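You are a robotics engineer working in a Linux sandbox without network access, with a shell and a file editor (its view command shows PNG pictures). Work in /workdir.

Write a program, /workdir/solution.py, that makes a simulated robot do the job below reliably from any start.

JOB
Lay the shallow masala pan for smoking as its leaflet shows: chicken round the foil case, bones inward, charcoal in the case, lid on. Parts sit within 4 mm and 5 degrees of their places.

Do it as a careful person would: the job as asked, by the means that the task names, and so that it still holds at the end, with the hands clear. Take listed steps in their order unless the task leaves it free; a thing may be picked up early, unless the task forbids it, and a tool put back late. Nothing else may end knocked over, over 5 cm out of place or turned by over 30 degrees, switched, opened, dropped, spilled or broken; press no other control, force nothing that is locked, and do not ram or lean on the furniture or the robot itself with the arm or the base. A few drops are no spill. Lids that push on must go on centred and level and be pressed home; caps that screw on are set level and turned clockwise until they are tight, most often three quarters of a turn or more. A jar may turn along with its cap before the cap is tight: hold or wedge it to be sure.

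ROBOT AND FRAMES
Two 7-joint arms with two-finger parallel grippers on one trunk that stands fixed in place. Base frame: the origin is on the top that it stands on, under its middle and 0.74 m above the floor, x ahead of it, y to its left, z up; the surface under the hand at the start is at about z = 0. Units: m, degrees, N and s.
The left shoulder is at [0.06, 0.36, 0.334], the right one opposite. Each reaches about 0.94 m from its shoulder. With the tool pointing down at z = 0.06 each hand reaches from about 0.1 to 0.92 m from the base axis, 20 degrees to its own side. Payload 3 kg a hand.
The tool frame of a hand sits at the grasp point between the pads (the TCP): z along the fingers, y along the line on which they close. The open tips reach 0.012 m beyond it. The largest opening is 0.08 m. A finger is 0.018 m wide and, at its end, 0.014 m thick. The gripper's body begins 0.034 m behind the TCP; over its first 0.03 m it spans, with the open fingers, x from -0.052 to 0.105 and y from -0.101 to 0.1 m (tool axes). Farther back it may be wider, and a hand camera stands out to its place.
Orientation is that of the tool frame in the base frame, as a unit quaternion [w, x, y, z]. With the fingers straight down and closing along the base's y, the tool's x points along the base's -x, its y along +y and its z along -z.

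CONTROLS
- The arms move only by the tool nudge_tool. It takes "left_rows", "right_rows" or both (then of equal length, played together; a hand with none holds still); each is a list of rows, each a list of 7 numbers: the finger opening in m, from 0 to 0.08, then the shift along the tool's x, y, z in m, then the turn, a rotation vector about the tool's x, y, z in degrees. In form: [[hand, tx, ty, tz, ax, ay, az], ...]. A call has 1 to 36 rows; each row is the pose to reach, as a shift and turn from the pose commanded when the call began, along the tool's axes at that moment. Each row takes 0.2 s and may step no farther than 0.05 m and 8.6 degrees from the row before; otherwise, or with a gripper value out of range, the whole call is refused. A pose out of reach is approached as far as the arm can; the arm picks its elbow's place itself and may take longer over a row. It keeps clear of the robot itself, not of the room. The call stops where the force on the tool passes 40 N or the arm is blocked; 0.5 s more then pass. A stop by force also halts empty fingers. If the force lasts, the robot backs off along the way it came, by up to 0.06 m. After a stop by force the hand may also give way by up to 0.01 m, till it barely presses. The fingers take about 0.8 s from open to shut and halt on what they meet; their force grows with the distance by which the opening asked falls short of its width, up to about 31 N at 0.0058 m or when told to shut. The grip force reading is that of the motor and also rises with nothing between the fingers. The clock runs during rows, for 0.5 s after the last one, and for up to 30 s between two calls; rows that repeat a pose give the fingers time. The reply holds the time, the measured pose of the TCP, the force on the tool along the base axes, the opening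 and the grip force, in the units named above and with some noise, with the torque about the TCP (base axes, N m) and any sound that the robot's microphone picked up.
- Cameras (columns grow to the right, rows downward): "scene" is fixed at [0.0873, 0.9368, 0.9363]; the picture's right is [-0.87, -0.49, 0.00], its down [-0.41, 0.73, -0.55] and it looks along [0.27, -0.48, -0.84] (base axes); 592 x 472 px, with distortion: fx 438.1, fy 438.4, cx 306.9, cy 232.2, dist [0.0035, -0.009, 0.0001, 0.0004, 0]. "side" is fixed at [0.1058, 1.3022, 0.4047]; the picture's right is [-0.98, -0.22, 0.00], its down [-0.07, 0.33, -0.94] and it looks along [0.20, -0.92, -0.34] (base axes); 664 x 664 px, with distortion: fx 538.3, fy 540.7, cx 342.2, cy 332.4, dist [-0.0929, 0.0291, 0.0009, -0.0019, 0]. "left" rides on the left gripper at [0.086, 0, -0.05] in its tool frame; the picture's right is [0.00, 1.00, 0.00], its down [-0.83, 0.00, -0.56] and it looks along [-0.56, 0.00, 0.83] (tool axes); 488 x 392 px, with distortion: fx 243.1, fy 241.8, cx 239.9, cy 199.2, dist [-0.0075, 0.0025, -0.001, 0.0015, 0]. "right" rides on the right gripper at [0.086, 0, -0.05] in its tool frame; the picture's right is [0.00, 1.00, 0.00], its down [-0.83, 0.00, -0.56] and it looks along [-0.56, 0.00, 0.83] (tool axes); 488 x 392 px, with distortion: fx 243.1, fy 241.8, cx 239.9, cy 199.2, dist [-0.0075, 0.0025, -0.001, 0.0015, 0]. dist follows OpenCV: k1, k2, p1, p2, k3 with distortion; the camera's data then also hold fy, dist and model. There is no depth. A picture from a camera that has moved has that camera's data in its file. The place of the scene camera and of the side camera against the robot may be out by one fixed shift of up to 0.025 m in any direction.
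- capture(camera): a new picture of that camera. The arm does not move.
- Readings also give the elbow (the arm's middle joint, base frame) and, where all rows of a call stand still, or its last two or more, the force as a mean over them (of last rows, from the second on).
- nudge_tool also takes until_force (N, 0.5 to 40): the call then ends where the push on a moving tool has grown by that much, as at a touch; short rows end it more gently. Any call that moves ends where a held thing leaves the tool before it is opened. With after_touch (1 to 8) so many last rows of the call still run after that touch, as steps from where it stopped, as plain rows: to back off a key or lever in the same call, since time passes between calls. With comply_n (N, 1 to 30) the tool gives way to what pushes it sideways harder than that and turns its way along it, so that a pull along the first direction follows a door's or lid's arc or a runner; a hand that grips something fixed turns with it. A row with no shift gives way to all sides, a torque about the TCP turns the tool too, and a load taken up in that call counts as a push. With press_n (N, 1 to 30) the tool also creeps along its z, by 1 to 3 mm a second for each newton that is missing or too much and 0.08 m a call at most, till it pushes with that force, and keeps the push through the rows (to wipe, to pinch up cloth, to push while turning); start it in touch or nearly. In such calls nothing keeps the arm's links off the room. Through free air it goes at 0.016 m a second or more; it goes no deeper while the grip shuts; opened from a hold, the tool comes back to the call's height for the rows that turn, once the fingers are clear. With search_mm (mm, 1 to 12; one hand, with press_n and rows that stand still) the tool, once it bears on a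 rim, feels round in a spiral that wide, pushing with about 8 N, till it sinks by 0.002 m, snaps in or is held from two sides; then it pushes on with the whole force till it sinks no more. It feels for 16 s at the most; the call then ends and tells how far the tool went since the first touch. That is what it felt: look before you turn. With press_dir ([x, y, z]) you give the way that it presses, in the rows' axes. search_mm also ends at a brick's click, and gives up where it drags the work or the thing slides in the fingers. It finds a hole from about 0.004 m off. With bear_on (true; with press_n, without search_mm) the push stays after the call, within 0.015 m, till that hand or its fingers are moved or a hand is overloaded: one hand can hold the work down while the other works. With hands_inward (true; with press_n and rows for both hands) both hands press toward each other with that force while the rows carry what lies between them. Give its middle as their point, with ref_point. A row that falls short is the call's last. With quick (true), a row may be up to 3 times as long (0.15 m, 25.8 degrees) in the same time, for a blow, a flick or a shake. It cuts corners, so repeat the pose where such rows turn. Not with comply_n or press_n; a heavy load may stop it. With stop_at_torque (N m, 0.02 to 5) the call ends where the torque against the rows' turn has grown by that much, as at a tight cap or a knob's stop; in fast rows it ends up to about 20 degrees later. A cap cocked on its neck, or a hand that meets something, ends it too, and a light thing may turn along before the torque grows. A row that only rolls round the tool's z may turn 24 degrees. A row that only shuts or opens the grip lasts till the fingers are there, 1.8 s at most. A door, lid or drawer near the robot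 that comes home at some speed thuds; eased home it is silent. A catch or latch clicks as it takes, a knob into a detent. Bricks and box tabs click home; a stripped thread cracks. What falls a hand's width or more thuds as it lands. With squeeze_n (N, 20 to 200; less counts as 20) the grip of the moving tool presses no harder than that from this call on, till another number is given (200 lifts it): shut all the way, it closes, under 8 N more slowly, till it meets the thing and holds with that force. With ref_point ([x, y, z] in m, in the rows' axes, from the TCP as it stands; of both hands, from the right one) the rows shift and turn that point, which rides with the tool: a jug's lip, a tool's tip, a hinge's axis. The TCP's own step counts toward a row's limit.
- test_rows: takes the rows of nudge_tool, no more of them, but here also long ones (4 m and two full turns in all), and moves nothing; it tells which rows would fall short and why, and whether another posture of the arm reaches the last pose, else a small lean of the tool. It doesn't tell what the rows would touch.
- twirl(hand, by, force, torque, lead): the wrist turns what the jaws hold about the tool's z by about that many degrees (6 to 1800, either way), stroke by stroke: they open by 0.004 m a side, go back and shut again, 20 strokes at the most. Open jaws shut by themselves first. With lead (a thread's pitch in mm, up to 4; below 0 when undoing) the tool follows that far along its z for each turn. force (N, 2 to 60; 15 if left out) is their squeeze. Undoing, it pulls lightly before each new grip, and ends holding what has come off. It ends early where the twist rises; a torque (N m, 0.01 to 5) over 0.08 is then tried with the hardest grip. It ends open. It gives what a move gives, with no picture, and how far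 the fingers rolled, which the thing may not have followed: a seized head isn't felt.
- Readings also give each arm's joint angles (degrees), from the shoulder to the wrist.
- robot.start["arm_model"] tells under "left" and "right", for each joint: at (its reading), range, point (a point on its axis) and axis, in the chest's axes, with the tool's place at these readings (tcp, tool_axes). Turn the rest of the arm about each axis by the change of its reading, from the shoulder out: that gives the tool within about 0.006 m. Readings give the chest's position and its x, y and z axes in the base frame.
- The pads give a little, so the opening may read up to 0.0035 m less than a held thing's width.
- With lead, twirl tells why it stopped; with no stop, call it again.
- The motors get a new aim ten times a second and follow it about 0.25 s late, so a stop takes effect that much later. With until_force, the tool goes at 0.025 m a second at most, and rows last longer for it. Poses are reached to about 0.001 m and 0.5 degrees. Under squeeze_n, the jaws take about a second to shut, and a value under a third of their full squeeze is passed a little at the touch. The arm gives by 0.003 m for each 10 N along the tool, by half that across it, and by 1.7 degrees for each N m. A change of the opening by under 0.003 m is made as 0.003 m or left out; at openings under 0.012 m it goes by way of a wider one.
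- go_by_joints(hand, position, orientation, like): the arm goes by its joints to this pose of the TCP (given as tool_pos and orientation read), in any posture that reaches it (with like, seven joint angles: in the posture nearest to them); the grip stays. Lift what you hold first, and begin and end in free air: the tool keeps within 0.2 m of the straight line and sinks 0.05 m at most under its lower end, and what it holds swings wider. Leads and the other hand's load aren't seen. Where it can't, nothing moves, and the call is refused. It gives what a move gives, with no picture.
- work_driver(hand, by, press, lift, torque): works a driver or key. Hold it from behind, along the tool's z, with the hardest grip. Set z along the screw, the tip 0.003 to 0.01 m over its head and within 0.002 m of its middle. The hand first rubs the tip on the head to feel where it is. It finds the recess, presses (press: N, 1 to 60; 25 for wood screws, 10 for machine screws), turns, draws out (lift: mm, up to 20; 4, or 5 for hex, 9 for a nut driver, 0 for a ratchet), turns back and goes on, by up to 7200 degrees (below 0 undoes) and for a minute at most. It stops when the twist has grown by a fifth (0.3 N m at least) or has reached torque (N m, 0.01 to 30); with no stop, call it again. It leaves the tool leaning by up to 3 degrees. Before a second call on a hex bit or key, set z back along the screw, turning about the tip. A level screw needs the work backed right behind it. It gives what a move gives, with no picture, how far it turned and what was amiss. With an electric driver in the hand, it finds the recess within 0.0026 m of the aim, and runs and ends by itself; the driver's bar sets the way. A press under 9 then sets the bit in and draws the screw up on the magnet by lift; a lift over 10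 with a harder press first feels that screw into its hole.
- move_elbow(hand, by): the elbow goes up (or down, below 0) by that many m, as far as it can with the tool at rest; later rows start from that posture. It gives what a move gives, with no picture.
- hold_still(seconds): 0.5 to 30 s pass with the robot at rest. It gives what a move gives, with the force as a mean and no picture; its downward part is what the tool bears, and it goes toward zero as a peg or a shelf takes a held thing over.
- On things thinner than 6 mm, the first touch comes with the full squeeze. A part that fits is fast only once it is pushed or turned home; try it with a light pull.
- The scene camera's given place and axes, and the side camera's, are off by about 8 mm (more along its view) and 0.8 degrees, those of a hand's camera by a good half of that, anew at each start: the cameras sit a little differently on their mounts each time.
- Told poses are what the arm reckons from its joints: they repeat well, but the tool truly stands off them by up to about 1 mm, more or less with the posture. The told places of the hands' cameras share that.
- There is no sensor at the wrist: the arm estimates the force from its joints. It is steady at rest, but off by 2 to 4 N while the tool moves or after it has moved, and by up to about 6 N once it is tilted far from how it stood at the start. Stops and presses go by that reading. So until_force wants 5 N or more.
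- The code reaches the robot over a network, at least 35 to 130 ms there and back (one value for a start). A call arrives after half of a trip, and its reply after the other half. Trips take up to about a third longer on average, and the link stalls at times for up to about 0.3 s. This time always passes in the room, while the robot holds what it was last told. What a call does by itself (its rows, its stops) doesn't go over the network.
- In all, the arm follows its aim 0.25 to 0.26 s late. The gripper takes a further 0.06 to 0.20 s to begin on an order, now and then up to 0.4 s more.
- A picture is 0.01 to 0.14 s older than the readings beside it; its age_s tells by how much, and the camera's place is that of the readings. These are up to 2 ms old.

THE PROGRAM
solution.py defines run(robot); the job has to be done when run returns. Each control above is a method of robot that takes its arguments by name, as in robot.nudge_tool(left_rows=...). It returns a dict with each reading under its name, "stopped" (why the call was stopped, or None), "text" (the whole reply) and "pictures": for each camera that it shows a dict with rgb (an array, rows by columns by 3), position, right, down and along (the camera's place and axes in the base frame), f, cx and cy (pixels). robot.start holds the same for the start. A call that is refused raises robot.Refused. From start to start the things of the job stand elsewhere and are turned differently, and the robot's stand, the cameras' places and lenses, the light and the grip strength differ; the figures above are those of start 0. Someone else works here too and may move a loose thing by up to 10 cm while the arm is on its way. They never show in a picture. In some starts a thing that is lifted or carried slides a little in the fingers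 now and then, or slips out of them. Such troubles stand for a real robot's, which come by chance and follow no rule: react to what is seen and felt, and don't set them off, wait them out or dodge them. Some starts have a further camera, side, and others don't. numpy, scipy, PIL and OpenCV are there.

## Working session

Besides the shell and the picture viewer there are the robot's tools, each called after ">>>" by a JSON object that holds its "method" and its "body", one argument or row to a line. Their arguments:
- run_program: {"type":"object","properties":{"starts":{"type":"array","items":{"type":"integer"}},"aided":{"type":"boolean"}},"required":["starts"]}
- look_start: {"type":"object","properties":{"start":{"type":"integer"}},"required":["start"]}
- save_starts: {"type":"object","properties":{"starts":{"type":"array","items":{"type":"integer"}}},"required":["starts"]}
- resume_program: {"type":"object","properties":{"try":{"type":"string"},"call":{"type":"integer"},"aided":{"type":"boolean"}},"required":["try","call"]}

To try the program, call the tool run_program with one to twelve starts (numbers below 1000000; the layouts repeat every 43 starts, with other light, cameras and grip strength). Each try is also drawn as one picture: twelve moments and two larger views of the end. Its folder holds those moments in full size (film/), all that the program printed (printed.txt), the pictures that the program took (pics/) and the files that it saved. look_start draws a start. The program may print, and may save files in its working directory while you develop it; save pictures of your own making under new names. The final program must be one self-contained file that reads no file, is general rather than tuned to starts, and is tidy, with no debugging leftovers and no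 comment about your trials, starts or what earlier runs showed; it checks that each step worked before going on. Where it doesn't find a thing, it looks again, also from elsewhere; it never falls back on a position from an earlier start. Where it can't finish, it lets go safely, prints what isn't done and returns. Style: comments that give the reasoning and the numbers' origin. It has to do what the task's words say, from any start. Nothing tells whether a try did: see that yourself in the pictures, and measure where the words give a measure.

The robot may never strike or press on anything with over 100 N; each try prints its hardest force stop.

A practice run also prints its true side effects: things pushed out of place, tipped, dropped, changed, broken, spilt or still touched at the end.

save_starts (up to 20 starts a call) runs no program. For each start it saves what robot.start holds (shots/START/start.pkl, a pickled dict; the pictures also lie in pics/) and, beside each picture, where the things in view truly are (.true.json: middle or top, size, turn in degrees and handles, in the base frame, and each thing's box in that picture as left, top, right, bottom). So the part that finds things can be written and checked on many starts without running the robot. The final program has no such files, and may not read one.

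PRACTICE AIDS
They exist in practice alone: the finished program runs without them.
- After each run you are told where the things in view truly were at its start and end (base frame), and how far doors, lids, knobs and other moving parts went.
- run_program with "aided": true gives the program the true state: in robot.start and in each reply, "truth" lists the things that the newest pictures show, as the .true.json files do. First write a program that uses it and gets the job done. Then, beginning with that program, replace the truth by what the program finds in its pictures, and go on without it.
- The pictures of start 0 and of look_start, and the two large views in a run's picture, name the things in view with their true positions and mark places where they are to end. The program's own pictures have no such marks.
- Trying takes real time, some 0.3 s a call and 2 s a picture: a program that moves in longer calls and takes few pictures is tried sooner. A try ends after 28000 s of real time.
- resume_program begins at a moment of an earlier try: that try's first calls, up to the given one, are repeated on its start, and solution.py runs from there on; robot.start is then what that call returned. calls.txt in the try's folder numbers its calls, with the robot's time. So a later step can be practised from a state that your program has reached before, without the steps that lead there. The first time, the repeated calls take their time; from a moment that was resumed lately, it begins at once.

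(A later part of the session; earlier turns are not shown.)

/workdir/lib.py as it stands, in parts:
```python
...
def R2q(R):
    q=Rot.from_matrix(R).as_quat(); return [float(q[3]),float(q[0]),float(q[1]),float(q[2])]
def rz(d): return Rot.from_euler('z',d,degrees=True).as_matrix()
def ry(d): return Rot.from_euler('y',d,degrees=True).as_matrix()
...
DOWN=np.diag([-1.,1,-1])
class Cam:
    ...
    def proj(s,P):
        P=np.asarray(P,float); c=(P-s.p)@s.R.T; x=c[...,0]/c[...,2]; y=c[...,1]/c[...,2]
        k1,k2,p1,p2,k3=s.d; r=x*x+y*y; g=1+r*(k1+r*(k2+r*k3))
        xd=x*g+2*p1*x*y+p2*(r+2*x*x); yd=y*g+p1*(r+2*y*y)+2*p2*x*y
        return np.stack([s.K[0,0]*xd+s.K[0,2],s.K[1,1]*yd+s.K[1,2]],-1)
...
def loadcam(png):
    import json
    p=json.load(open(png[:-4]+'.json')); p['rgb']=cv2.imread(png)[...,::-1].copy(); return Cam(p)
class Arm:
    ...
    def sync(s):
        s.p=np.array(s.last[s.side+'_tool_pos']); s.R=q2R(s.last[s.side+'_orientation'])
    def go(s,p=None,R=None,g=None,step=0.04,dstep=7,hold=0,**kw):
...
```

View /workdir/v/a.png

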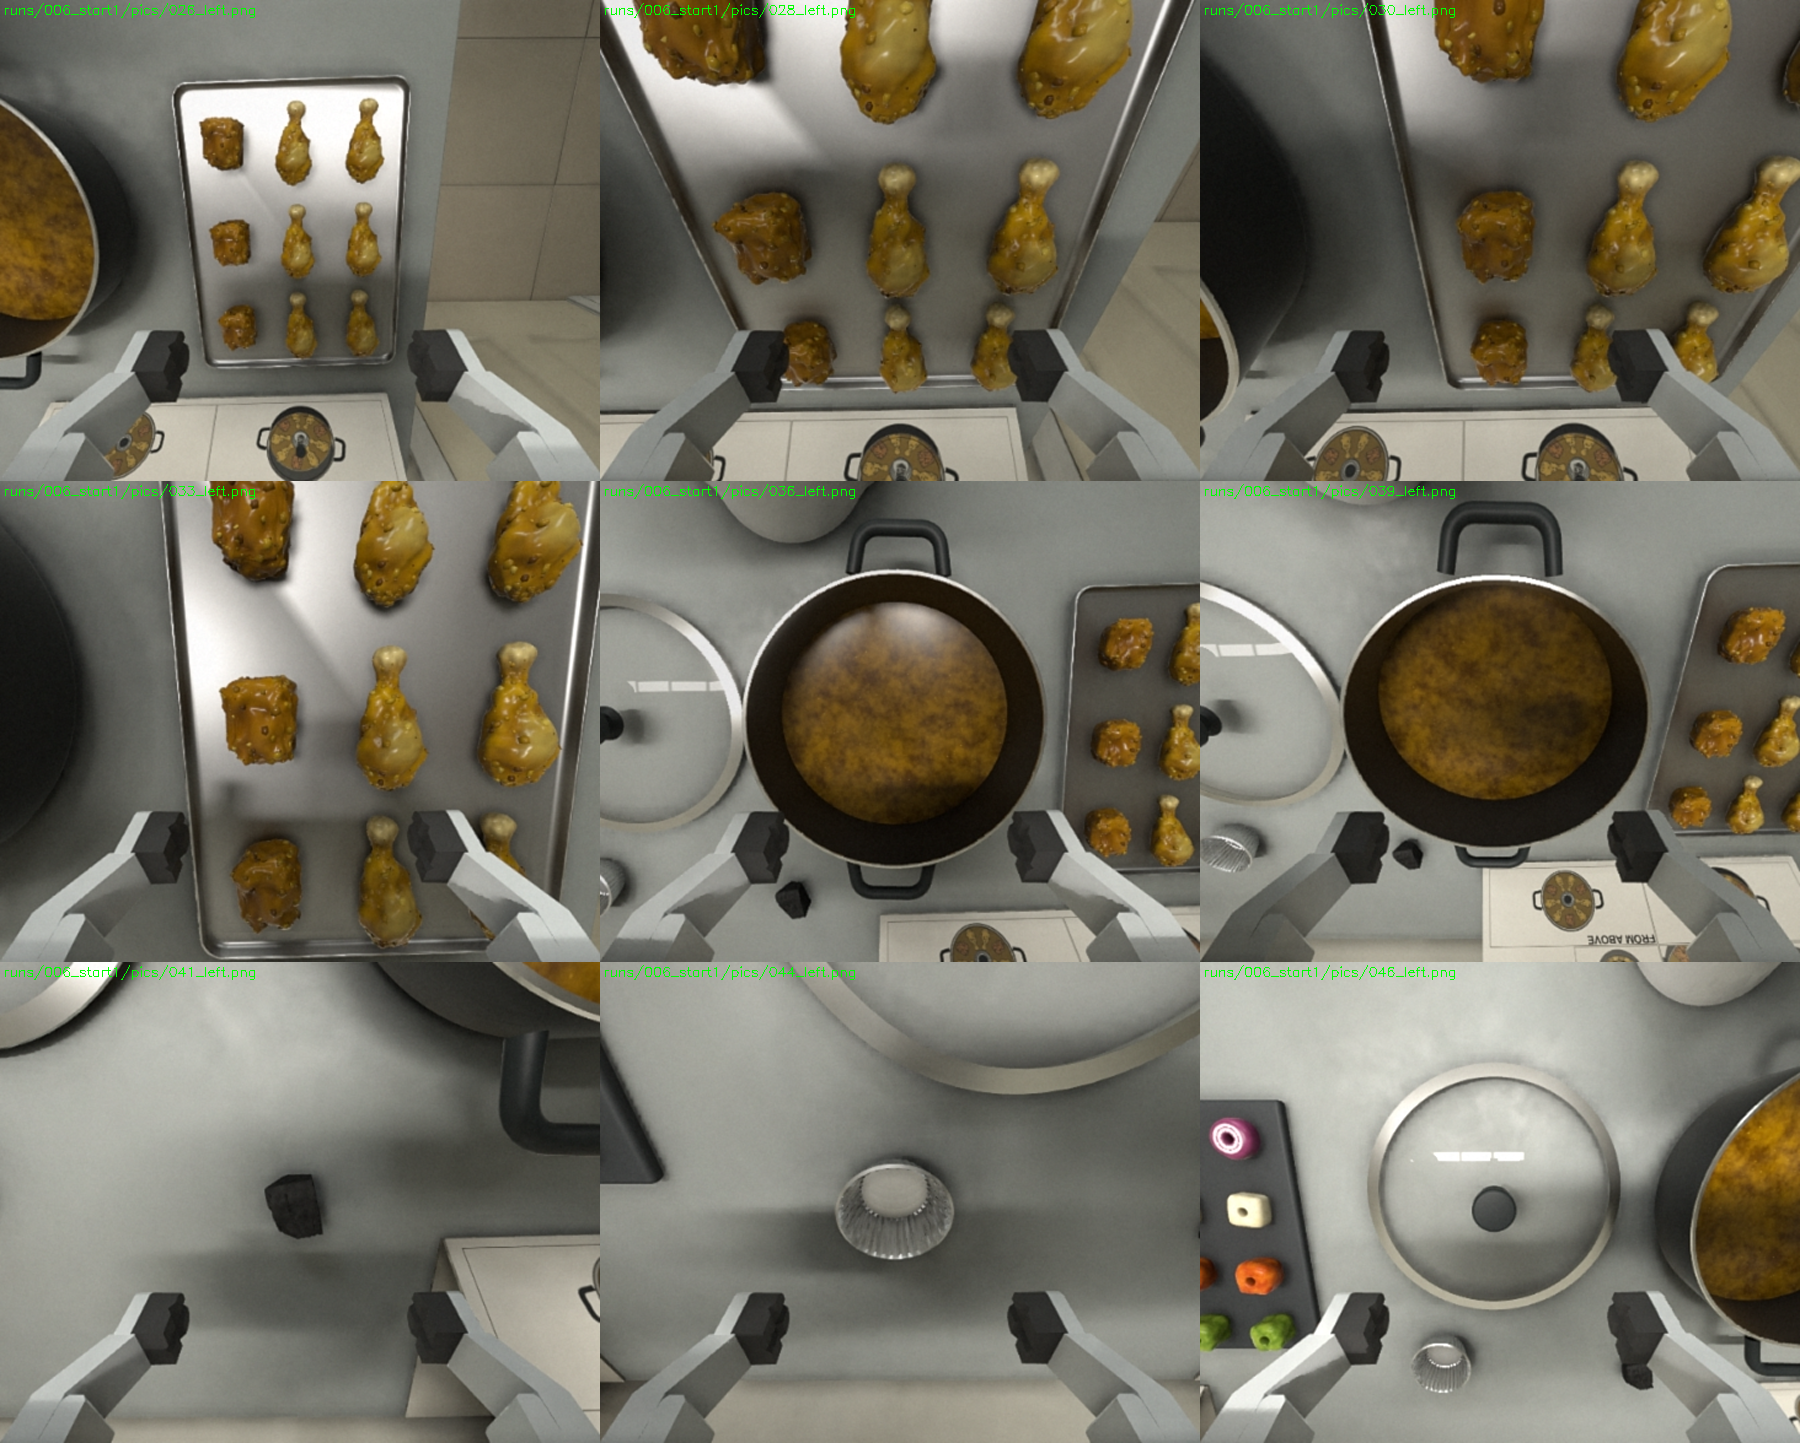

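```bash
cd /workdir; cat > rect.py <<'E'
from lib import *
from scipy.optimize import least_squares
import glob
# leaflet plane by matching rectified views of the same panel
def plane(par):
    d,t,yaw=par
    R=rz(yaw); n=R@np.array([np.cos(np.radians(t)),0,-np.sin(np.radians(t))]); right=R@np.array([0,-1.,0]); dn=R@np.array([-np.sin(np.radians(t)),0,-np.cos(np.radians(t))])
    O=np.array([0.53+d,0.653,0])-right*0.21-dn*0.3
    return O,right,dn
def rect(c,par,u0,v0,w,h,res):
    O,r,d=plane(par); u,v=np.meshgrid(u0+(np.arange(int(w/res))-int(w/res)/2)*res,v0+(np.arange(int(h/res))-int(h/res)/2)*res)
    uv=c.proj(O+u[...,None]*r+v[...,None]*d).astype(np.float32)
    return cv2.remap(c.rgb,uv[...,0],uv[...,1],cv2.INTER_LANCZOS4)
if __name__=='__main__':
    fs=sorted(glob.glob('runs/005_start1/pics/*left.png'))[1:]+sorted(glob.glob('runs/006_start1/pics/*left.png'))[1:10]
    cams=[loadcam(f) for f in fs]
    sift=cv2.SIFT_create(contrastThreshold=0.02); par0=[0,27.8,1]
    res=0.0004; F=[]
    O,r,d=plane(par0)
    for c in cams:
        im=rect(c,par0,0.21,0.15,0.42,0.30,res)
        m=np.full(c.rgb.shape[:2],255,np.uint8); m[262:,:165]=0; m[262:,320:]=0
        c2=Cam(dict(position=c.p,right=c.R[0],down=c.R[1],along=c.R[2],f=c.K[0,0],fy=c.K[1,1],cx=c.K[0,2],cy=c.K[1,2],dist=c.d,rgb=m))
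        mm=cv2.erode((rect(c2,par0,0.21,0.15,0.42,0.30,res)>250).astype(np.uint8),np.ones((15,15)))
        k,de=sift.detectAndCompute(cv2.cvtColor(im,cv2.COLOR_RGB2GRAY),mm)
        p=np.array([x.pt for x in k])*res
        F.append((p,de,c.proj(O+p[:,:1]*r+p[:,1:]*d)))
    M=[]
    for i in range(len(cams)):
        for j in range(i):
            for a,b in cv2.BFMatcher().knnMatch(F[i][1],F[j][1],k=2):
                if a.distance<0.6*b.distance and np.linalg.norm(F[i][0][a.queryIdx]-F[j][0][a.trainIdx])<0.01: M.append((i,j,*F[i][2][a.queryIdx],*F[j][2][a.trainIdx]))
    M=np.array(M); print(len(M))
    I=M[:,0].astype(int); J=M[:,1].astype(int)
    def loc(idx,uv): return np.array([cams[i].R@cams[i].ray(p) for i,p in zip(idx,uv)])
    A=loc(I,M[:,2:4]); B=loc(J,M[:,4:6]); Rs=np.array([c.R for c in cams]); Ps=np.array([c.p for c in cams])
    def f(x):
        O,r,d=plane(x[:3]); n=np.cross(r,d); Q=Rot.from_rotvec(x[3:6],degrees=True).as_matrix(); out=[]
        for idx,L in ((I,A),(J,B)):
            ray=np.einsum('nij,ni->nj',Rs[idx],L@Q.T); p=Ps[idx]+np.einsum('nij,i->nj',Rs[idx],x[6:9])
            X=p+ray*(((O-p)@n)/(ray@n))[:,None]; out.append(np.c_[X@r,X@d])
        return np.r_[((out[0]-out[1])*1000).ravel(),x[6:9]*200]
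    s=least_squares(f,par0+[0]*6,loss='soft_l1',f_scale=0.3,x_scale=[.001,1,1,1,1,1,.001,.001,.001]); print(s.x.round(4),np.median(abs(s.fun)))
    np.save('leaf1.npy',s.x)
    Q=Rot.from_rotvec(s.x[3:6],degrees=True).as_matrix()
    for c in cams: c.p=c.p+c.R.T@s.x[6:9]; c.R=Q.T@c.R
    names=[f[5:8]+f[-12:-9] for f in fs]; C=dict(zip(names,cams))
    for nm,u,v in (('006013',0.31,0.255),('006015',0.31,0.255),('006017',0.11,0.25),('006003',0.16,0.165),('006022',0.16,0.165),('006008',0.26,0.08),('006010',0.36,0.08)):
        im=rect(C[nm],s.x[:3],u,v,0.11,0.09,0.00008); cv2.imwrite(f'v/leaf_{nm}.png',np.clip(im[...,::-1]*(230/np.percentile(im,95)),0,255).astype(np.uint8))
E
python3 rect.py
```

```text
7906
[ 1.30000e-03  3.00956e+01  1.54670e+00 -7.01000e-02  2.32200e-01
  2.44500e-01  1.39300e-01  1.10000e-03 -6.10000e-03] 0.1948768525766864
```

View /workdir/v/leaf_006013.png

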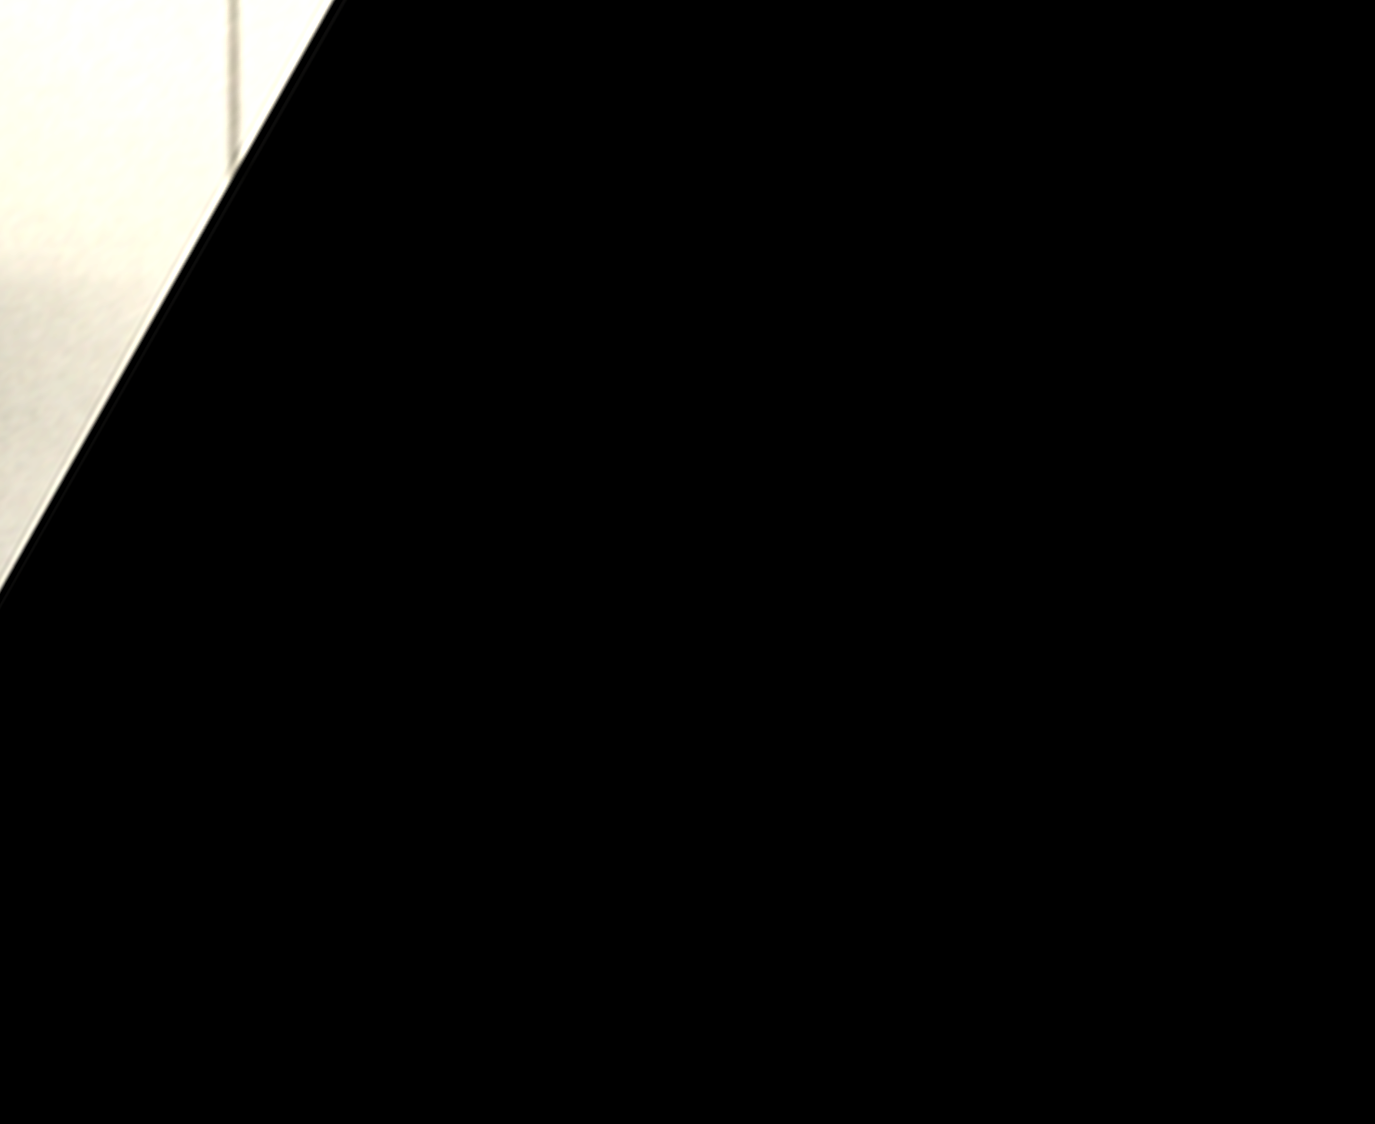

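View /workdir/v/leaf_006003.png

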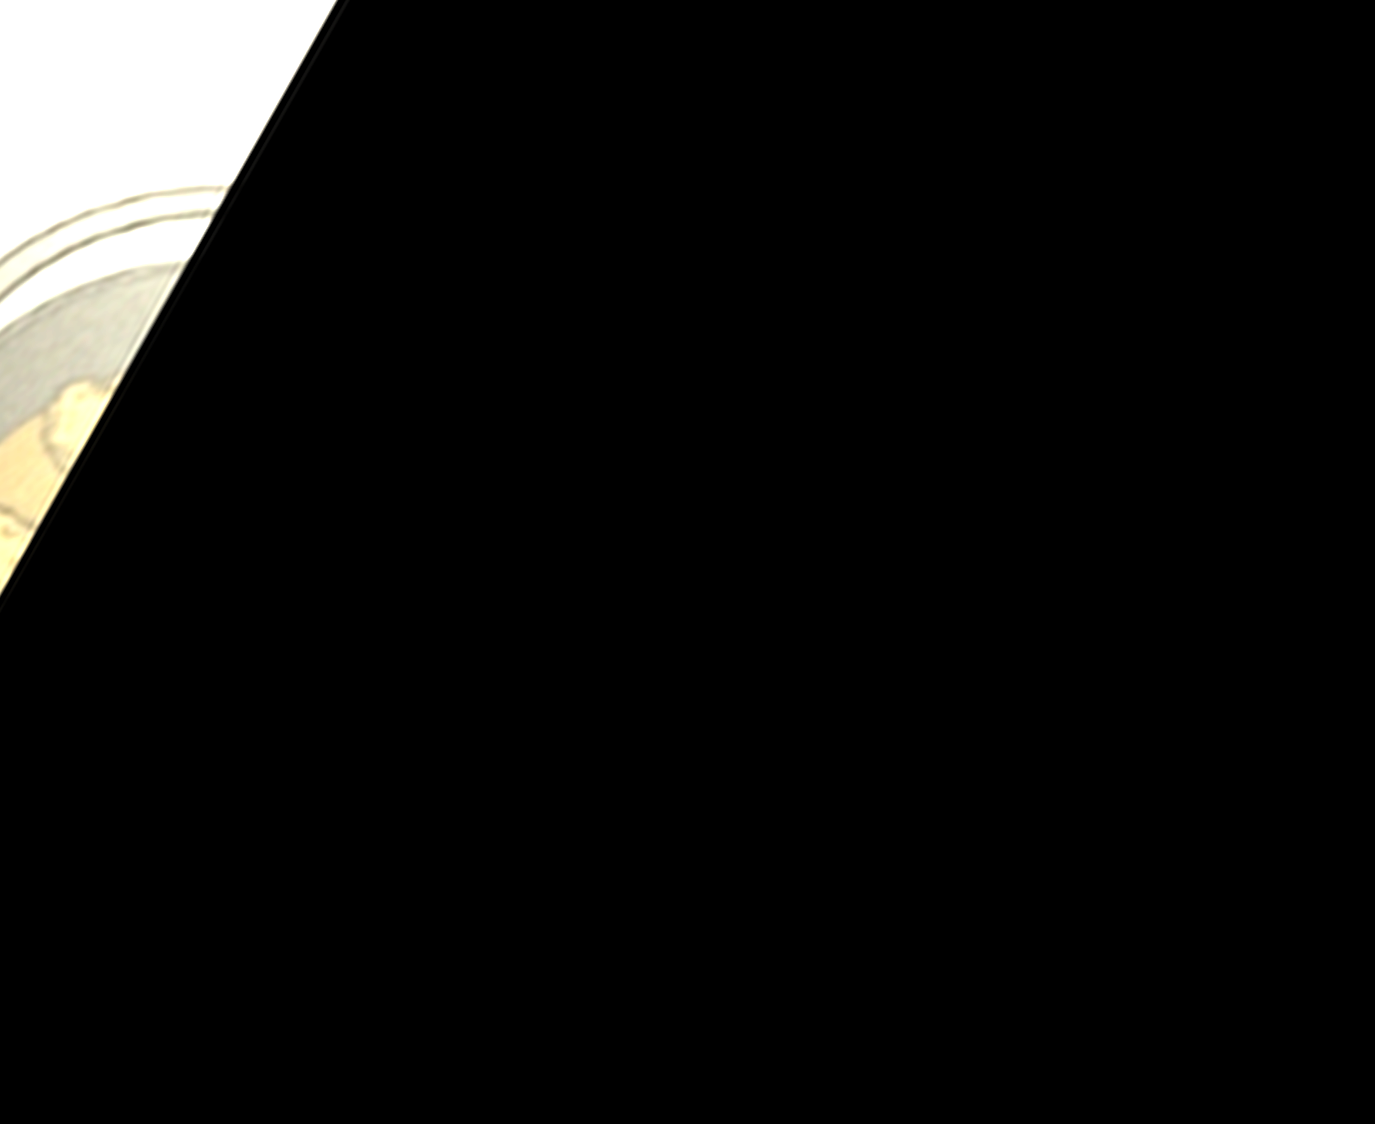

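```bash
cd /workdir; sed -i 's/x\[6:9\]\*200\]/x[6:9]*200,x[6]*1e6]/' rect.py; sed -i "s/0.11,0.09,0.00008/0.10,0.08,0.00008/" rect.py; python3 rect.py
```

```text
7906
[-2.20000e-03  3.00313e+01  1.56570e+00 -1.91900e-01  2.62200e-01
  2.56900e-01  0.00000e+00  9.00000e-04 -6.00000e-03] 0.18097207359277223
```

View /workdir/v/leaf_006013.png

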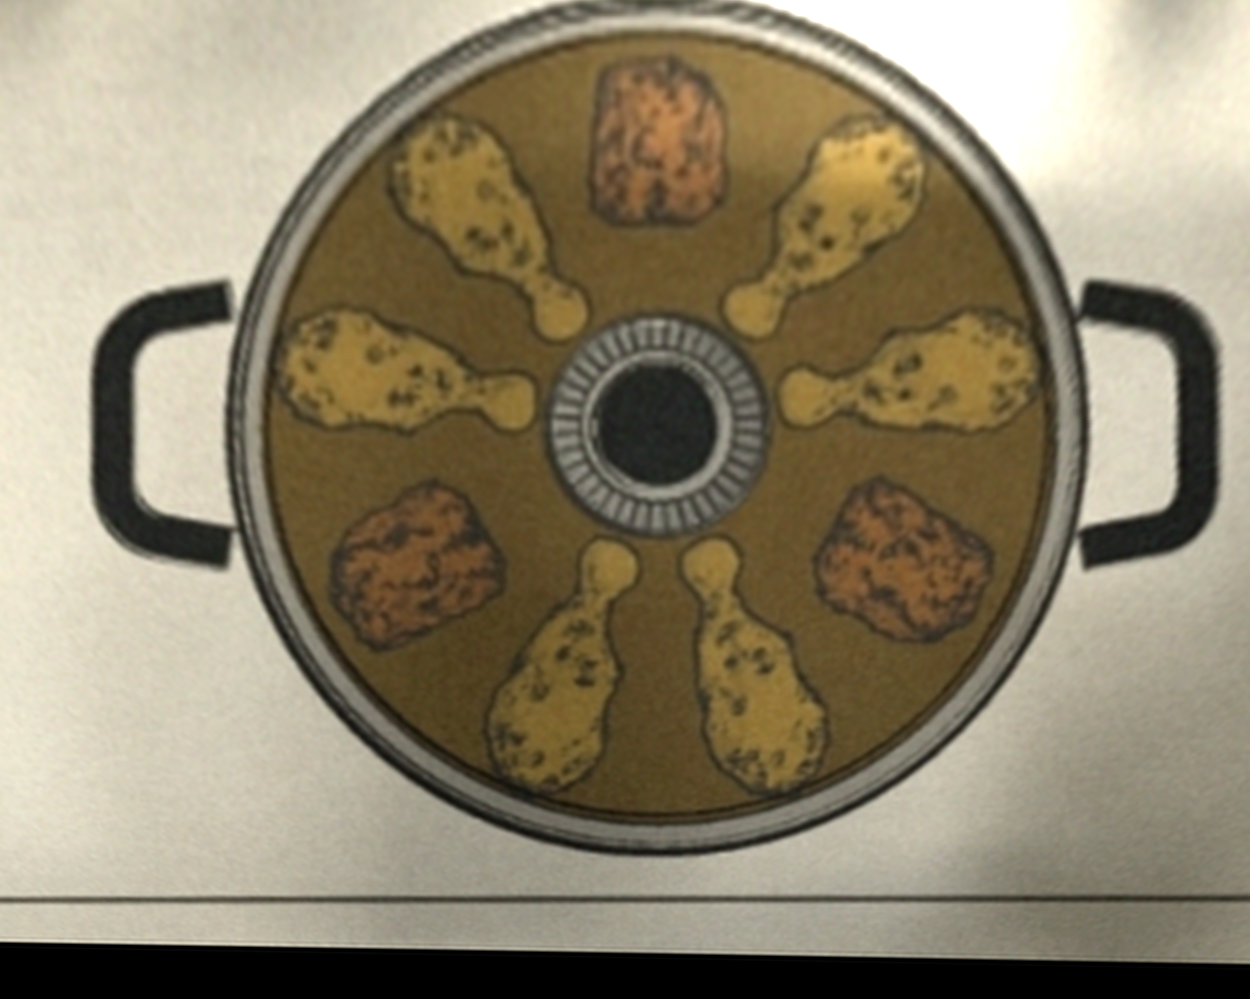

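View /workdir/v/leaf_006003.png

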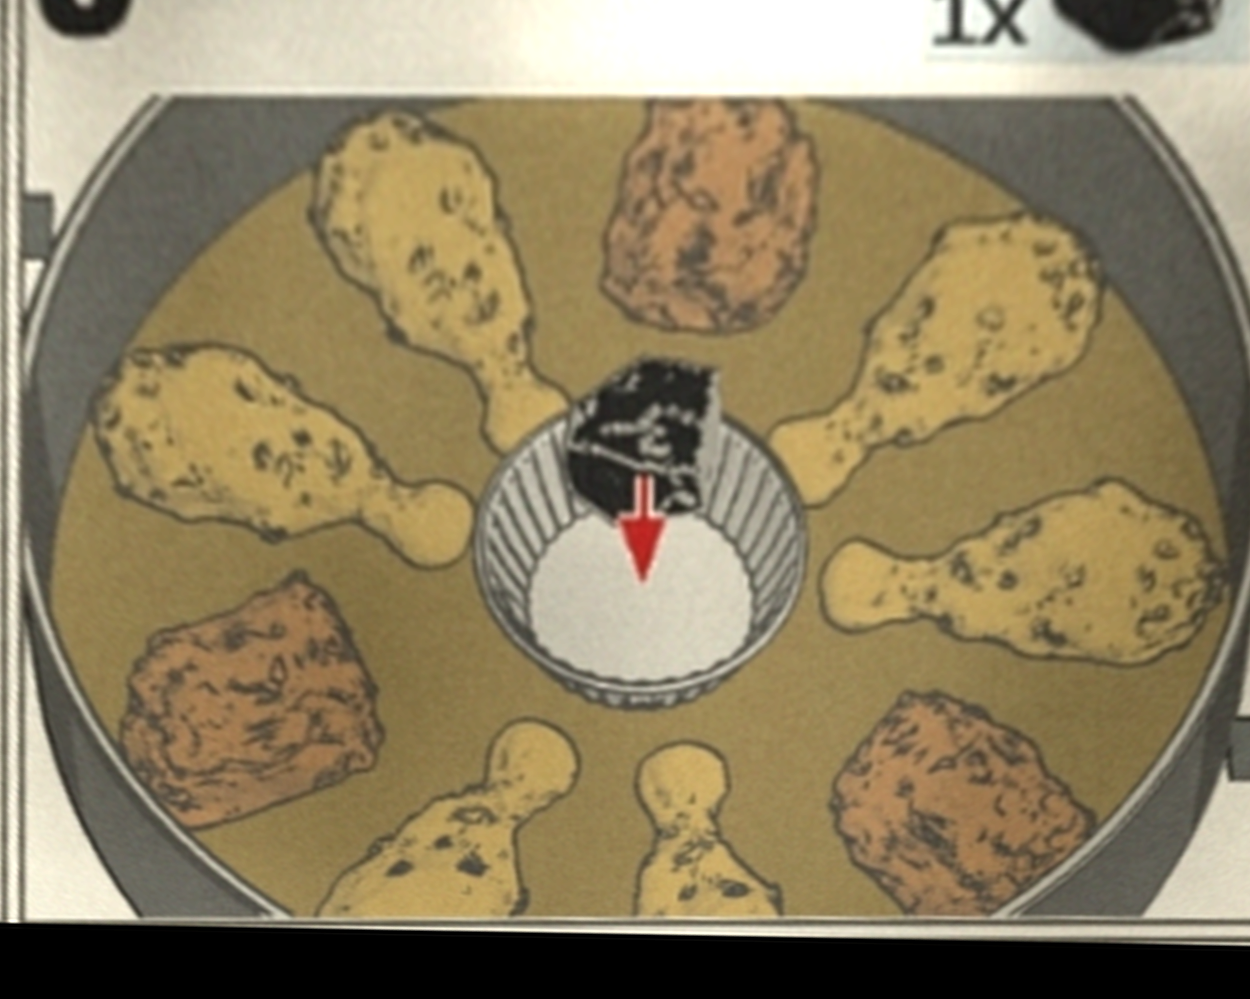

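```bash
cd /workdir; cat >> lib.py <<'E'
class Kin:
    def __init__(s,start,side):
        m=start['arm_model'][side]; s.q0=np.radians(m['at']); s.lim=np.radians(m['range'])
        C=np.array(start['chest axes']).T; o=np.array(start['chest position'])
        s.pt=np.array(m['point'])@C.T+o; s.ax=np.array(m['axis'])@C.T; s.ax/=np.linalg.norm(s.ax,axis=1)[:,None]
        s.tcp=C@np.array(m['tcp'])+o; u,_,v=np.linalg.svd(C@np.array(m['tool_axes']).T); s.R0=u@v
        s.K=np.array([np.cross(np.eye(3),a) for a in s.ax]); s.K2=s.K@s.K
    def fk(s,q):
        d=q-s.q0; E=np.eye(3)+np.sin(d)[:,None,None]*s.K+(1-np.cos(d))[:,None,None]*s.K2
        R=np.eye(3); t=np.zeros(3); P=np.empty((7,3)); A=np.empty((7,3))
        for i in range(7):
            P[i]=R@s.pt[i]+t; A[i]=R@s.ax[i]; R=R@E[i]; t=P[i]-R@s.pt[i]
        return R@s.tcp+t,R@s.R0,P,A
    def ik(s,p,R,q,iters=60,pref=None):
        q=q.copy(); mid=s.lim.mean(1); half=(s.lim[:,1]-s.lim[:,0])/2
        for it in range(iters):
            x,Rc,P,A=s.fk(q); e=np.r_[p-x,0.3*cv2.Rodrigues(R@Rc.T)[0].ravel()]
            J=np.vstack([np.cross(A,x-P).T,0.3*A.T]); Ji=J.T@np.linalg.inv(J@J.T+1e-4*np.eye(6))
            g=-0.15*((q-mid)/half)**7 if it<iters-12 else np.zeros(7)
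            if pref is not None and it<iters-12: g=g+0.1*(pref-q)*np.array([0,0,1,0,0,0,0])
            dq=Ji@e+g-Ji@(J@g); q=np.clip(q+dq*min(1,0.3/(abs(dq).max()+1e-9)),s.lim[:,0],s.lim[:,1])
        return q,np.linalg.norm(e)
    def margin(s,q): return np.degrees(np.minimum(q-s.lim[:,0],s.lim[:,1]-q))
E
cat > reach.py <<'E'
from lib import *
import pickle
np.set_printoptions(suppress=True,linewidth=200)
st=pickle.load(open('shots/1/start.pkl','rb')); K=Kin(st,'left')
q=np.radians([60.9, -69.1, -65.1, 156.0, -59.0, 80.5, 38.7]); print(K.fk(q)[:2])
rng=np.random.default_rng(0)
pan=np.array([0.296,0.446,0])
for mode,tilt,flip in (('vert cam in',0,0),('vert cam out',0,180),('tilt30',30,180)):
  print(mode)
  for a in range(10,360,40):
    best=[]
    R=rz(a+flip)@ry(tilt)@DOWN
    p=pan+rz(a)@[0.075,0,0.035]
    for k in range(25):
        q0=rng.uniform(K.lim[:,0],K.lim[:,1])*0.8; q0[3]=2.4
        q,e=K.ik(p,R,q0)
        if e<5e-4: best.append((K.margin(q).min(),q))
    best.sort(key=lambda b:-b[0])
    print(a,len(best),[(round(b[0]),np.degrees(b[1]).round().astype(int).tolist(),K.fk(b[1])[2][3].round(2).tolist()) for b in best[:2]])
E
python3 reach.py
```

```text
(array([0.40004013, 0.40058322, 0.24995633]), array([[-0.99998989,  0.00307386, -0.00328142],
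       [ 0.00308228,  0.99999196, -0.00256528],
       [ 0.00327351, -0.00257537, -0.99999133]]))
vert cam in
10 18 [(16, [-104, 41, 65, 158, -88, 37, 51], [0.07, 0.61, 0.55]), (16, [79, -37, -117, 158, -86, 33, 51], [0.09, 0.59, 0.56])]
50 17 [(15, [58, 37, -63, 159, 87, 33, -36], [0.24, 0.21, 0.56]), (15, [67, 52, -69, 159, 93, 47, -36], [0.23, 0.14, 0.51])]
90 16 [(15, [-60, 25, 38, 151, 122, -18, -58], [0.2, 0.5, 0.59]), (14, [-65, 26, 43, 152, 116, -19, -51], [0.19, 0.51, 0.59])]
130 21 [(16, [-29, 17, -23, 158, -132, -9, -149], [0.19, 0.47, 0.61]), (15, [-46, 17, 24, 159, 128, -9, -22], [0.2, 0.46, 0.61])]
170 5 [(8, [-45, 13, -6, 166, -134, -2, -107], [0.16, 0.47, 0.62]), (6, [-11, 12, 1, 168, 127, 0, 33], [0.2, 0.39, 0.63])]
210 7 [(6, [-36, 12, 0, 168, -135, 0, -51], [0.18, 0.45, 0.63]), (5, [-41, 12, 3, 169, -131, 1, -57], [0.17, 0.45, 0.63])]
250 5 [(10, [-5, 16, 11, 158, 154, -7, 101], [0.23, 0.36, 0.62]), (10, [-5, 16, 10, 158, 154, -7, 101], [0.23, 0.36, 0.62])]
290 13 [(9, [-140, -29, 123, 161, -95, -24, 12], [0.25, 0.29, 0.59]), (7, [67, 19, -47, 167, 89, 14, -137], [0.18, 0.24, 0.61])]
330 18 [(13, [-99, -40, 115, 161, 90, 36, -99], [0.17, 0.14, 0.55]), (13, [80, -42, -114, 161, -91, 37, 21], [0.09, 0.6, 0.55])]
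vert cam out
10 22 [(16, [77, -40, -116, 158, -87, 35, -129], [0.08, 0.6, 0.55]), (16, [-99, 35, 61, 158, -85, 30, -130], [0.1, 0.58, 0.57])]
50 15 [(15, [-115, 42, 66, 159, -89, 38, -98], [0.03, 0.61, 0.55]), (15, [61, -49, -112, 159, -92, 45, -98], [-0.0, 0.62, 0.52])]
90 20 [(18, [-48, 23, 22, 146, 146, -15, 96], [0.21, 0.48, 0.59]), (10, [50, 30, -61, 164, 89, 26, -186], [0.24, 0.26, 0.59])]
130 11 [(6, [-17, 12, 2, 168, 96, 0, -162], [0.2, 0.4, 0.63]), (6, [-74, 12, 14, 168, -96, 3, -15], [0.12, 0.49, 0.63])]
170 3 [(6, [-10, 12, 0, 168, 126, 0, -146], [0.2, 0.38, 0.63]), (6, [-8, 12, -1, 168, 125, 0, -145], [0.2, 0.38, 0.63])]
210 4 [(6, [-21, 14, -5, 163, -158, -3, -198], [0.2, 0.42, 0.62]), (5, [10, 12, -3, 169, 131, 1, -95], [0.2, 0.34, 0.63])]
250 6 [(13, [-5, 15, -15, 161, -137, -5, -172], [0.22, 0.39, 0.62]), (12, [-6, 15, -15, 162, -135, -5, -175], [0.21, 0.4, 0.62])]
290 22 [(20, [-20, 21, 30, 154, 129, -13, -12], [0.24, 0.38, 0.6]), (20, [14, 21, -31, 154, -128, -13, -137], [0.24, 0.36, 0.6])]
330 24 [(14, [13, 26, -33, 145, -133, -19, -93], [0.27, 0.36, 0.59]), (13, [82, 43, -67, 161, 91, 39, 81], [0.17, 0.13, 0.54])]
tilt30
10 11 [(11, [-119, 54, 61, 163, -148, 35, -97], [-0.01, 0.64, 0.48]), (11, [-121, 58, 61, 163, -148, 37, -101], [-0.03, 0.64, 0.47])]
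50 9 [(13, [70, 49, -57, 158, 151, 21, 105], [0.22, 0.13, 0.51]), (11, [-96, 24, 58, 163, -140, 36, -37], [0.11, 0.54, 0.6])]
90 18 [(11, [18, 15, -46, 163, -113, 17, -3], [0.21, 0.37, 0.62]), (10, [-2, 11, -27, 164, -112, 23, -8], [0.19, 0.4, 0.63])]
130 15 [(6, [47, 53, -65, 151, -129, -27, 66], [0.3, 0.21, 0.5]), (6, [65, -42, -106, 168, -94, 70, -3], [0.03, 0.6, 0.55])]
170 19 [(8, [56, -66, -106, 166, -85, 90, 27], [-0.04, 0.65, 0.44]), (8, [98, 87, -65, 166, 84, 87, -77], [0.09, 0.04, 0.32])]
210 20 [(8, [-135, 87, 68, 166, -84, 96, 61], [-0.11, 0.64, 0.32]), (8, [-94, -68, 108, 166, 80, 85, -43], [0.16, 0.06, 0.43])]
250 17 [(7, [-98, -62, 105, 167, 92, 89, -11], [0.18, 0.08, 0.46]), (7, [-97, -64, 105, 167, 92, 91, -11], [0.18, 0.08, 0.45])]
290 17 [(19, [-73, 36, 28, 152, -134, -14, -165], [0.17, 0.58, 0.55]), (7, [-46, 11, 36, 167, 91, 23, 9], [0.18, 0.42, 0.63])]
330 13 [(16, [-65, 20, 48, 158, 140, 14, -11], [0.18, 0.48, 0.61]), (16, [-111, 54, 52, 158, -138, 15, -141], [0.02, 0.65, 0.48])]
```

```bash
cd /workdir; cat >> lib.py <<'E'
def _goj(s,p,R,seeds=12,like=None):
    if not hasattr(s,'K'): s.K=Kin(s.r.start,s.side)
    K=s.K; q=np.radians(s.last[s.side+'_joint angles']); rng=np.random.default_rng(0); best=[]
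    p=np.array(p,float)
    for k in range(seeds):
        q0=q if k==0 else rng.uniform(K.lim[:,0],K.lim[:,1])*0.6
        if k: q0[3]=2.4; q0[1]=abs(q0[1])*0.5
        if like is not None: q0=np.radians(like)
        r,e=K.ik(p,R,q0)
        if e<5e-4: best.append((-min(K.margin(r).min(),12)*10+np.degrees(abs(r-q)).sum()*0.2+np.degrees(abs(r[2]))*0.5,r))
        if like is not None: break
    r=min(best,key=lambda b:b[0])[1]
    s.last=s.r.go_by_joints(hand=s.side,position=p.tolist(),orientation=R2q(R),like=np.degrees(r).tolist())
    s.sync(); print('goj',p.round(3),((s.p-p)*1000).round(1),np.degrees(r).round(),s.last[s.side+'_joint angles'],s.last['stopped'],s.last['clock'])
    s.go(p,R)
Arm.goj=_goj
def tr(rep,name,near=None):
    T=[t for t in rep['truth'] if name in t['name']]
    if near is not None: T.sort(key=lambda t:np.linalg.norm(np.array(t['centre'][:2])-near[:2]))
    return T[0] if T else None
E
cat lib.py > solution.py; cat >> solution.py <<'E'
def run(robot):
    np.set_printoptions(suppress=True,linewidth=200)
    L=Arm(robot,'left'); S=robot.start
    print(type(S['truth']), str(S['truth'])[:300])
    pan=np.array(tr(S,'pan')['centre'])*[1,1,0]; case=np.array(tr(S,'foil')['centre'])*[1,1,0]
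    def show(n):
        r=robot.capture(camera='left'); print('   TRUTH',[(t['centre'],t['size'],t['yaw'],t['tilt'],t['foot_top_z']) for t in r['truth'] if n in t['name']])
    L.go(case+[0,0,0.2]); L.go(case+[0,0,0.06]); L.go(case+[0,0,0.024],step=0.01,until_force=8); show('foil')
    L.go(g=0.07,hold=1); L.go(g=0,squeeze_n=20,hold=2); print(L.last['text'][-600:]); show('foil')
    L.go(case+[0,0,0.14],step=0.02); show('foil')
    L.go(pan+[0.0,0,0.14],rz(0)@DOWN); show('foil')
    L.go(pan+[0.0,0,0.06]); L.go(pan+[0,0,0.024],step=0.005,until_force=6); show('foil')
    L.go(g=0.08,hold=2); L.go(pan+[0,0,0.14]); show('foil')
    # rim contact, vertical
    for r,tilt,flip in ((0.075,0,0),(0.075,0,180),(0.06,30,180),(0.075,30,180),(0.075,40,180)):
        R=rz(10+flip)@ry(tilt)@DOWN; p=pan+rz(10)@[r,0,0]
        L.go(L.p*[1,1,0]+[0,0,0.16],g=0.045)
        L.goj(p+[0,0,0.16],R); L.go(p+[0,0,0.065]); L.go(p+[0,0,0.015],step=0.005,until_force=6); print('CONTACT',r,tilt,flip,L.last['left_tool_pos'],L.last['left_torque'])
        robot.capture(camera='scene'); show('a')
        L.go(p+[0,0,0.16])
E
```

```text
(no output)
```

>>> {"method": "run_program", "body": {
  "starts": [1],
  "aided": true
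}}

```text
start 1: the program ran to its end; ended at 87 s after 57 calls; force stops 3, the hardest at 94 N; side effects: none; picture: runs/007_start1/film.png
truly, at the start (base frame, m): shallow masala pan middle [0.303, 0.458, 0.038], turned -1.0 degrees; marinated drumstick middle [0.227, 0.814, 0.019], turned -2.0 degrees; marinated drumstick middle [0.229, 0.746, 0.019], turned -2.0 degrees; marinated thigh chunk middle [0.23, 0.678, 0.02], turned -2.0 degrees; marinated drumstick middle [0.325, 0.817, 0.019], turned 2.0 degrees; marinated drumstick middle [0.327, 0.749, 0.019], turned 2.0 degrees; marinated thigh chunk middle [0.328, 0.681, 0.02], turned 2.0 degrees; marinated drumstick middle [0.423, 0.82, 0.019], turned 6.0 degrees; marinated drumstick middle [0.425, 0.752, 0.019], turned 6.0 degrees; marinated thigh chunk middle [0.426, 0.684, 0.02], turned 6.0 degrees; pleated foil case middle [0.49, 0.121, 0.015], turned -113.0 degrees; charcoal chunk middle [0.509, 0.343, 0.012], turned 102.0 degrees; domed pan lid middle [0.304, 0.179, 0.029], turned -88.0 degrees; green tikka cube middle [0.446, -0.055, 0.026], turned -83.0 degrees; smoking leaflet middle [0.627, 0.653, 0.133], turned -89.0 degrees; green tikka cube middle [0.446, -0.125, 0.026], turned -97.0 degrees
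truly, at the end (base frame, m): shallow masala pan middle [0.304, 0.457, 0.038], turned -1.0 degrees; marinated drumstick middle [0.227, 0.814, 0.019], turned -2.0 degrees; marinated drumstick middle [0.229, 0.746, 0.019], turned -2.0 degrees; marinated thigh chunk middle [0.23, 0.678, 0.02], turned -2.0 degrees; marinated drumstick middle [0.325, 0.817, 0.019], turned 2.0 degrees; marinated drumstick middle [0.327, 0.749, 0.019], turned 2.0 degrees; marinated thigh chunk middle [0.328, 0.681, 0.02], turned 2.0 degrees; marinated drumstick middle [0.423, 0.82, 0.019], turned 6.0 degrees; marinated drumstick middle [0.425, 0.752, 0.019], turned 6.0 degrees; marinated thigh chunk middle [0.426, 0.684, 0.02], turned 6.0 degrees; pleated foil case middle [0.302, 0.457, 0.023], turned -107.0 degrees; charcoal chunk middle [0.509, 0.343, 0.012], turned 102.0 degrees; domed pan lid middle [0.304, 0.179, 0.029], turned -88.0 degrees; smoking leaflet middle [0.627, 0.653, 0.133], turned -89.0 degrees; steel chicken tray middle [0.326, 0.747, 0.006], turned -88.0 degrees; green tikka cube middle [0.446, -0.055, 0.026], turned -83.0 degrees
0, 0, [0.012, 0.039])]
left go [0.3769 0.471  0.16  ] err mm [-0.6 -0.1  0. ] [0. 0. 0.] F [-0.7, -0.1, -2.5] w 0.045 0.1 None [3.3, -11.5, -15.8, 159.0, 148.1, -2.3, 28.6] []
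left go [0.3769 0.471  0.16  ] err mm [-0.4 -0.  -0.2] [0.08 0.01 0.14] F [-0.7, -0.6, -2.3] w 0.045 0.0 None [3.0, -11.4, -15.5, 159.0, 148.3, -2.2, 28.3] []
goj [0.377 0.471 0.16 ] [-0.1  0.1 -0.4] [-39. -18.  29. 167. 147.  14.  37.] [-38.1, -17.4, 27.6, 166.6, 146.5, 13.4, 36.6] None 79.1
left go [0.3769 0.471  0.16  ] err mm [-0.3 -0.   0.6] [ 0.26 -0.01  0.35] F [-1.2, 0.6, -2.5] w 0.045 0.1 None [-38.7, -17.7, 28.4, 166.5, 148.3, 13.2, 35.3] []
left go [0.3769 0.471  0.065 ] err mm [0.7 0.3 0.4] [ 0.39 -0.26  0.39] F [1.3, 0.0, -0.5] w 0.045 0.2 None [-112.7, -25.1, 108.2, 165.7, 158.0, 37.2, 38.9] []
left go [0.3769 0.471  0.015 ] err mm [ 0.4 -0.1  8.3] [ 0.26 -0.01  0.35] F [0.1, -0.5, -1.2] w 0.045 0.1 stopped in row 11 (left hand): the force on the tool passed its limit at 40 N (the readings are from after the stop); the commanded pose is now the measured one [-123.5, -35.7, 123.7, 163.5, 162.8, 45.7, 42.7] []
CONTACT 0.075 40 180 [0.3773, 0.4709, 0.0233] [-0.09, -0.32, 0.05]
   TRUTH [([0.304, 0.457, 0.038], [0.334, 0.246, 0.075], -1.0, 0, [0.0, 0.075]), ([0.227, 0.814, 0.019], [0.078, 0.035, 0.03], -2.0, 0, [0.004, 0.035]), ([0.229, 0.746, 0.019], [0.078, 0.035, 0.03], -2.0, 0, [0.004, 0.035]), ([0.23, 0.678, 0.02], [0.049, 0.04, 0.032], -2.0, 0, [0.004, 0.036]), ([0.325, 0.817, 0.019], [0.078, 0.035, 0.03], 2.0, 0, [0.004, 0.035]), ([0.327, 0.749, 0.019], [0.078, 0.035, 0.03], 2.0, 0, [0.004, 0.035]), ([0.328, 0.681, 0.02], [0.049, 0.04, 0.032], 2.0, 0, [0.004, 0.036]), ([0.423, 0.82, 0.019], [0.078, 0.035, 0.03], 6.0, 0, [0.004, 0.035]), ([0.425, 0.752, 0.019], [0.078, 0.035, 0.03], 6.0, 0, [0.004, 0.035]), ([0.426, 0.684, 0.02], [0.049, 0.04, 0.032], 6.0, 0, [0.004, 0.036]), ([0.302, 0.457, 0.023], [0.064, 0.064, 0.029], -107.0, 0, [0.008, 0.037]), ([0.509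, 0.343, 0.012], [0.027, 0.024, 0.034], 102.0, 92, [-0.001, 0.025]), ([0.304, 0.179, 0.029], [0.249, 0.249, 0.058], -88.0, 0, [0.0, 0.058]), ([0.326, 0.747, 0.006], [0.225, 0.31, 0.012], -88.0, 0, [0.0, 0.012]), ([0.627, 0.653, 0.133], [0.42, 0.193, 0.265], -89.0, 0, [0.0, 0.265]), ([0.446, -0.055, 0.026], [0.031, 0.031, 0.027], -83.0, 0, [0.012, 0.039])]
left go [0.3769 0.471  0.16  ] err mm [-1.   0.7 -0.8] [-0.12  0.1  -0.04] F [-1.0, -0.3, -3.4] w 0.045 0.2 None [-61.6, -27.8, 58.9, 170.3, 136.8, 22.2, 59.7] []
```

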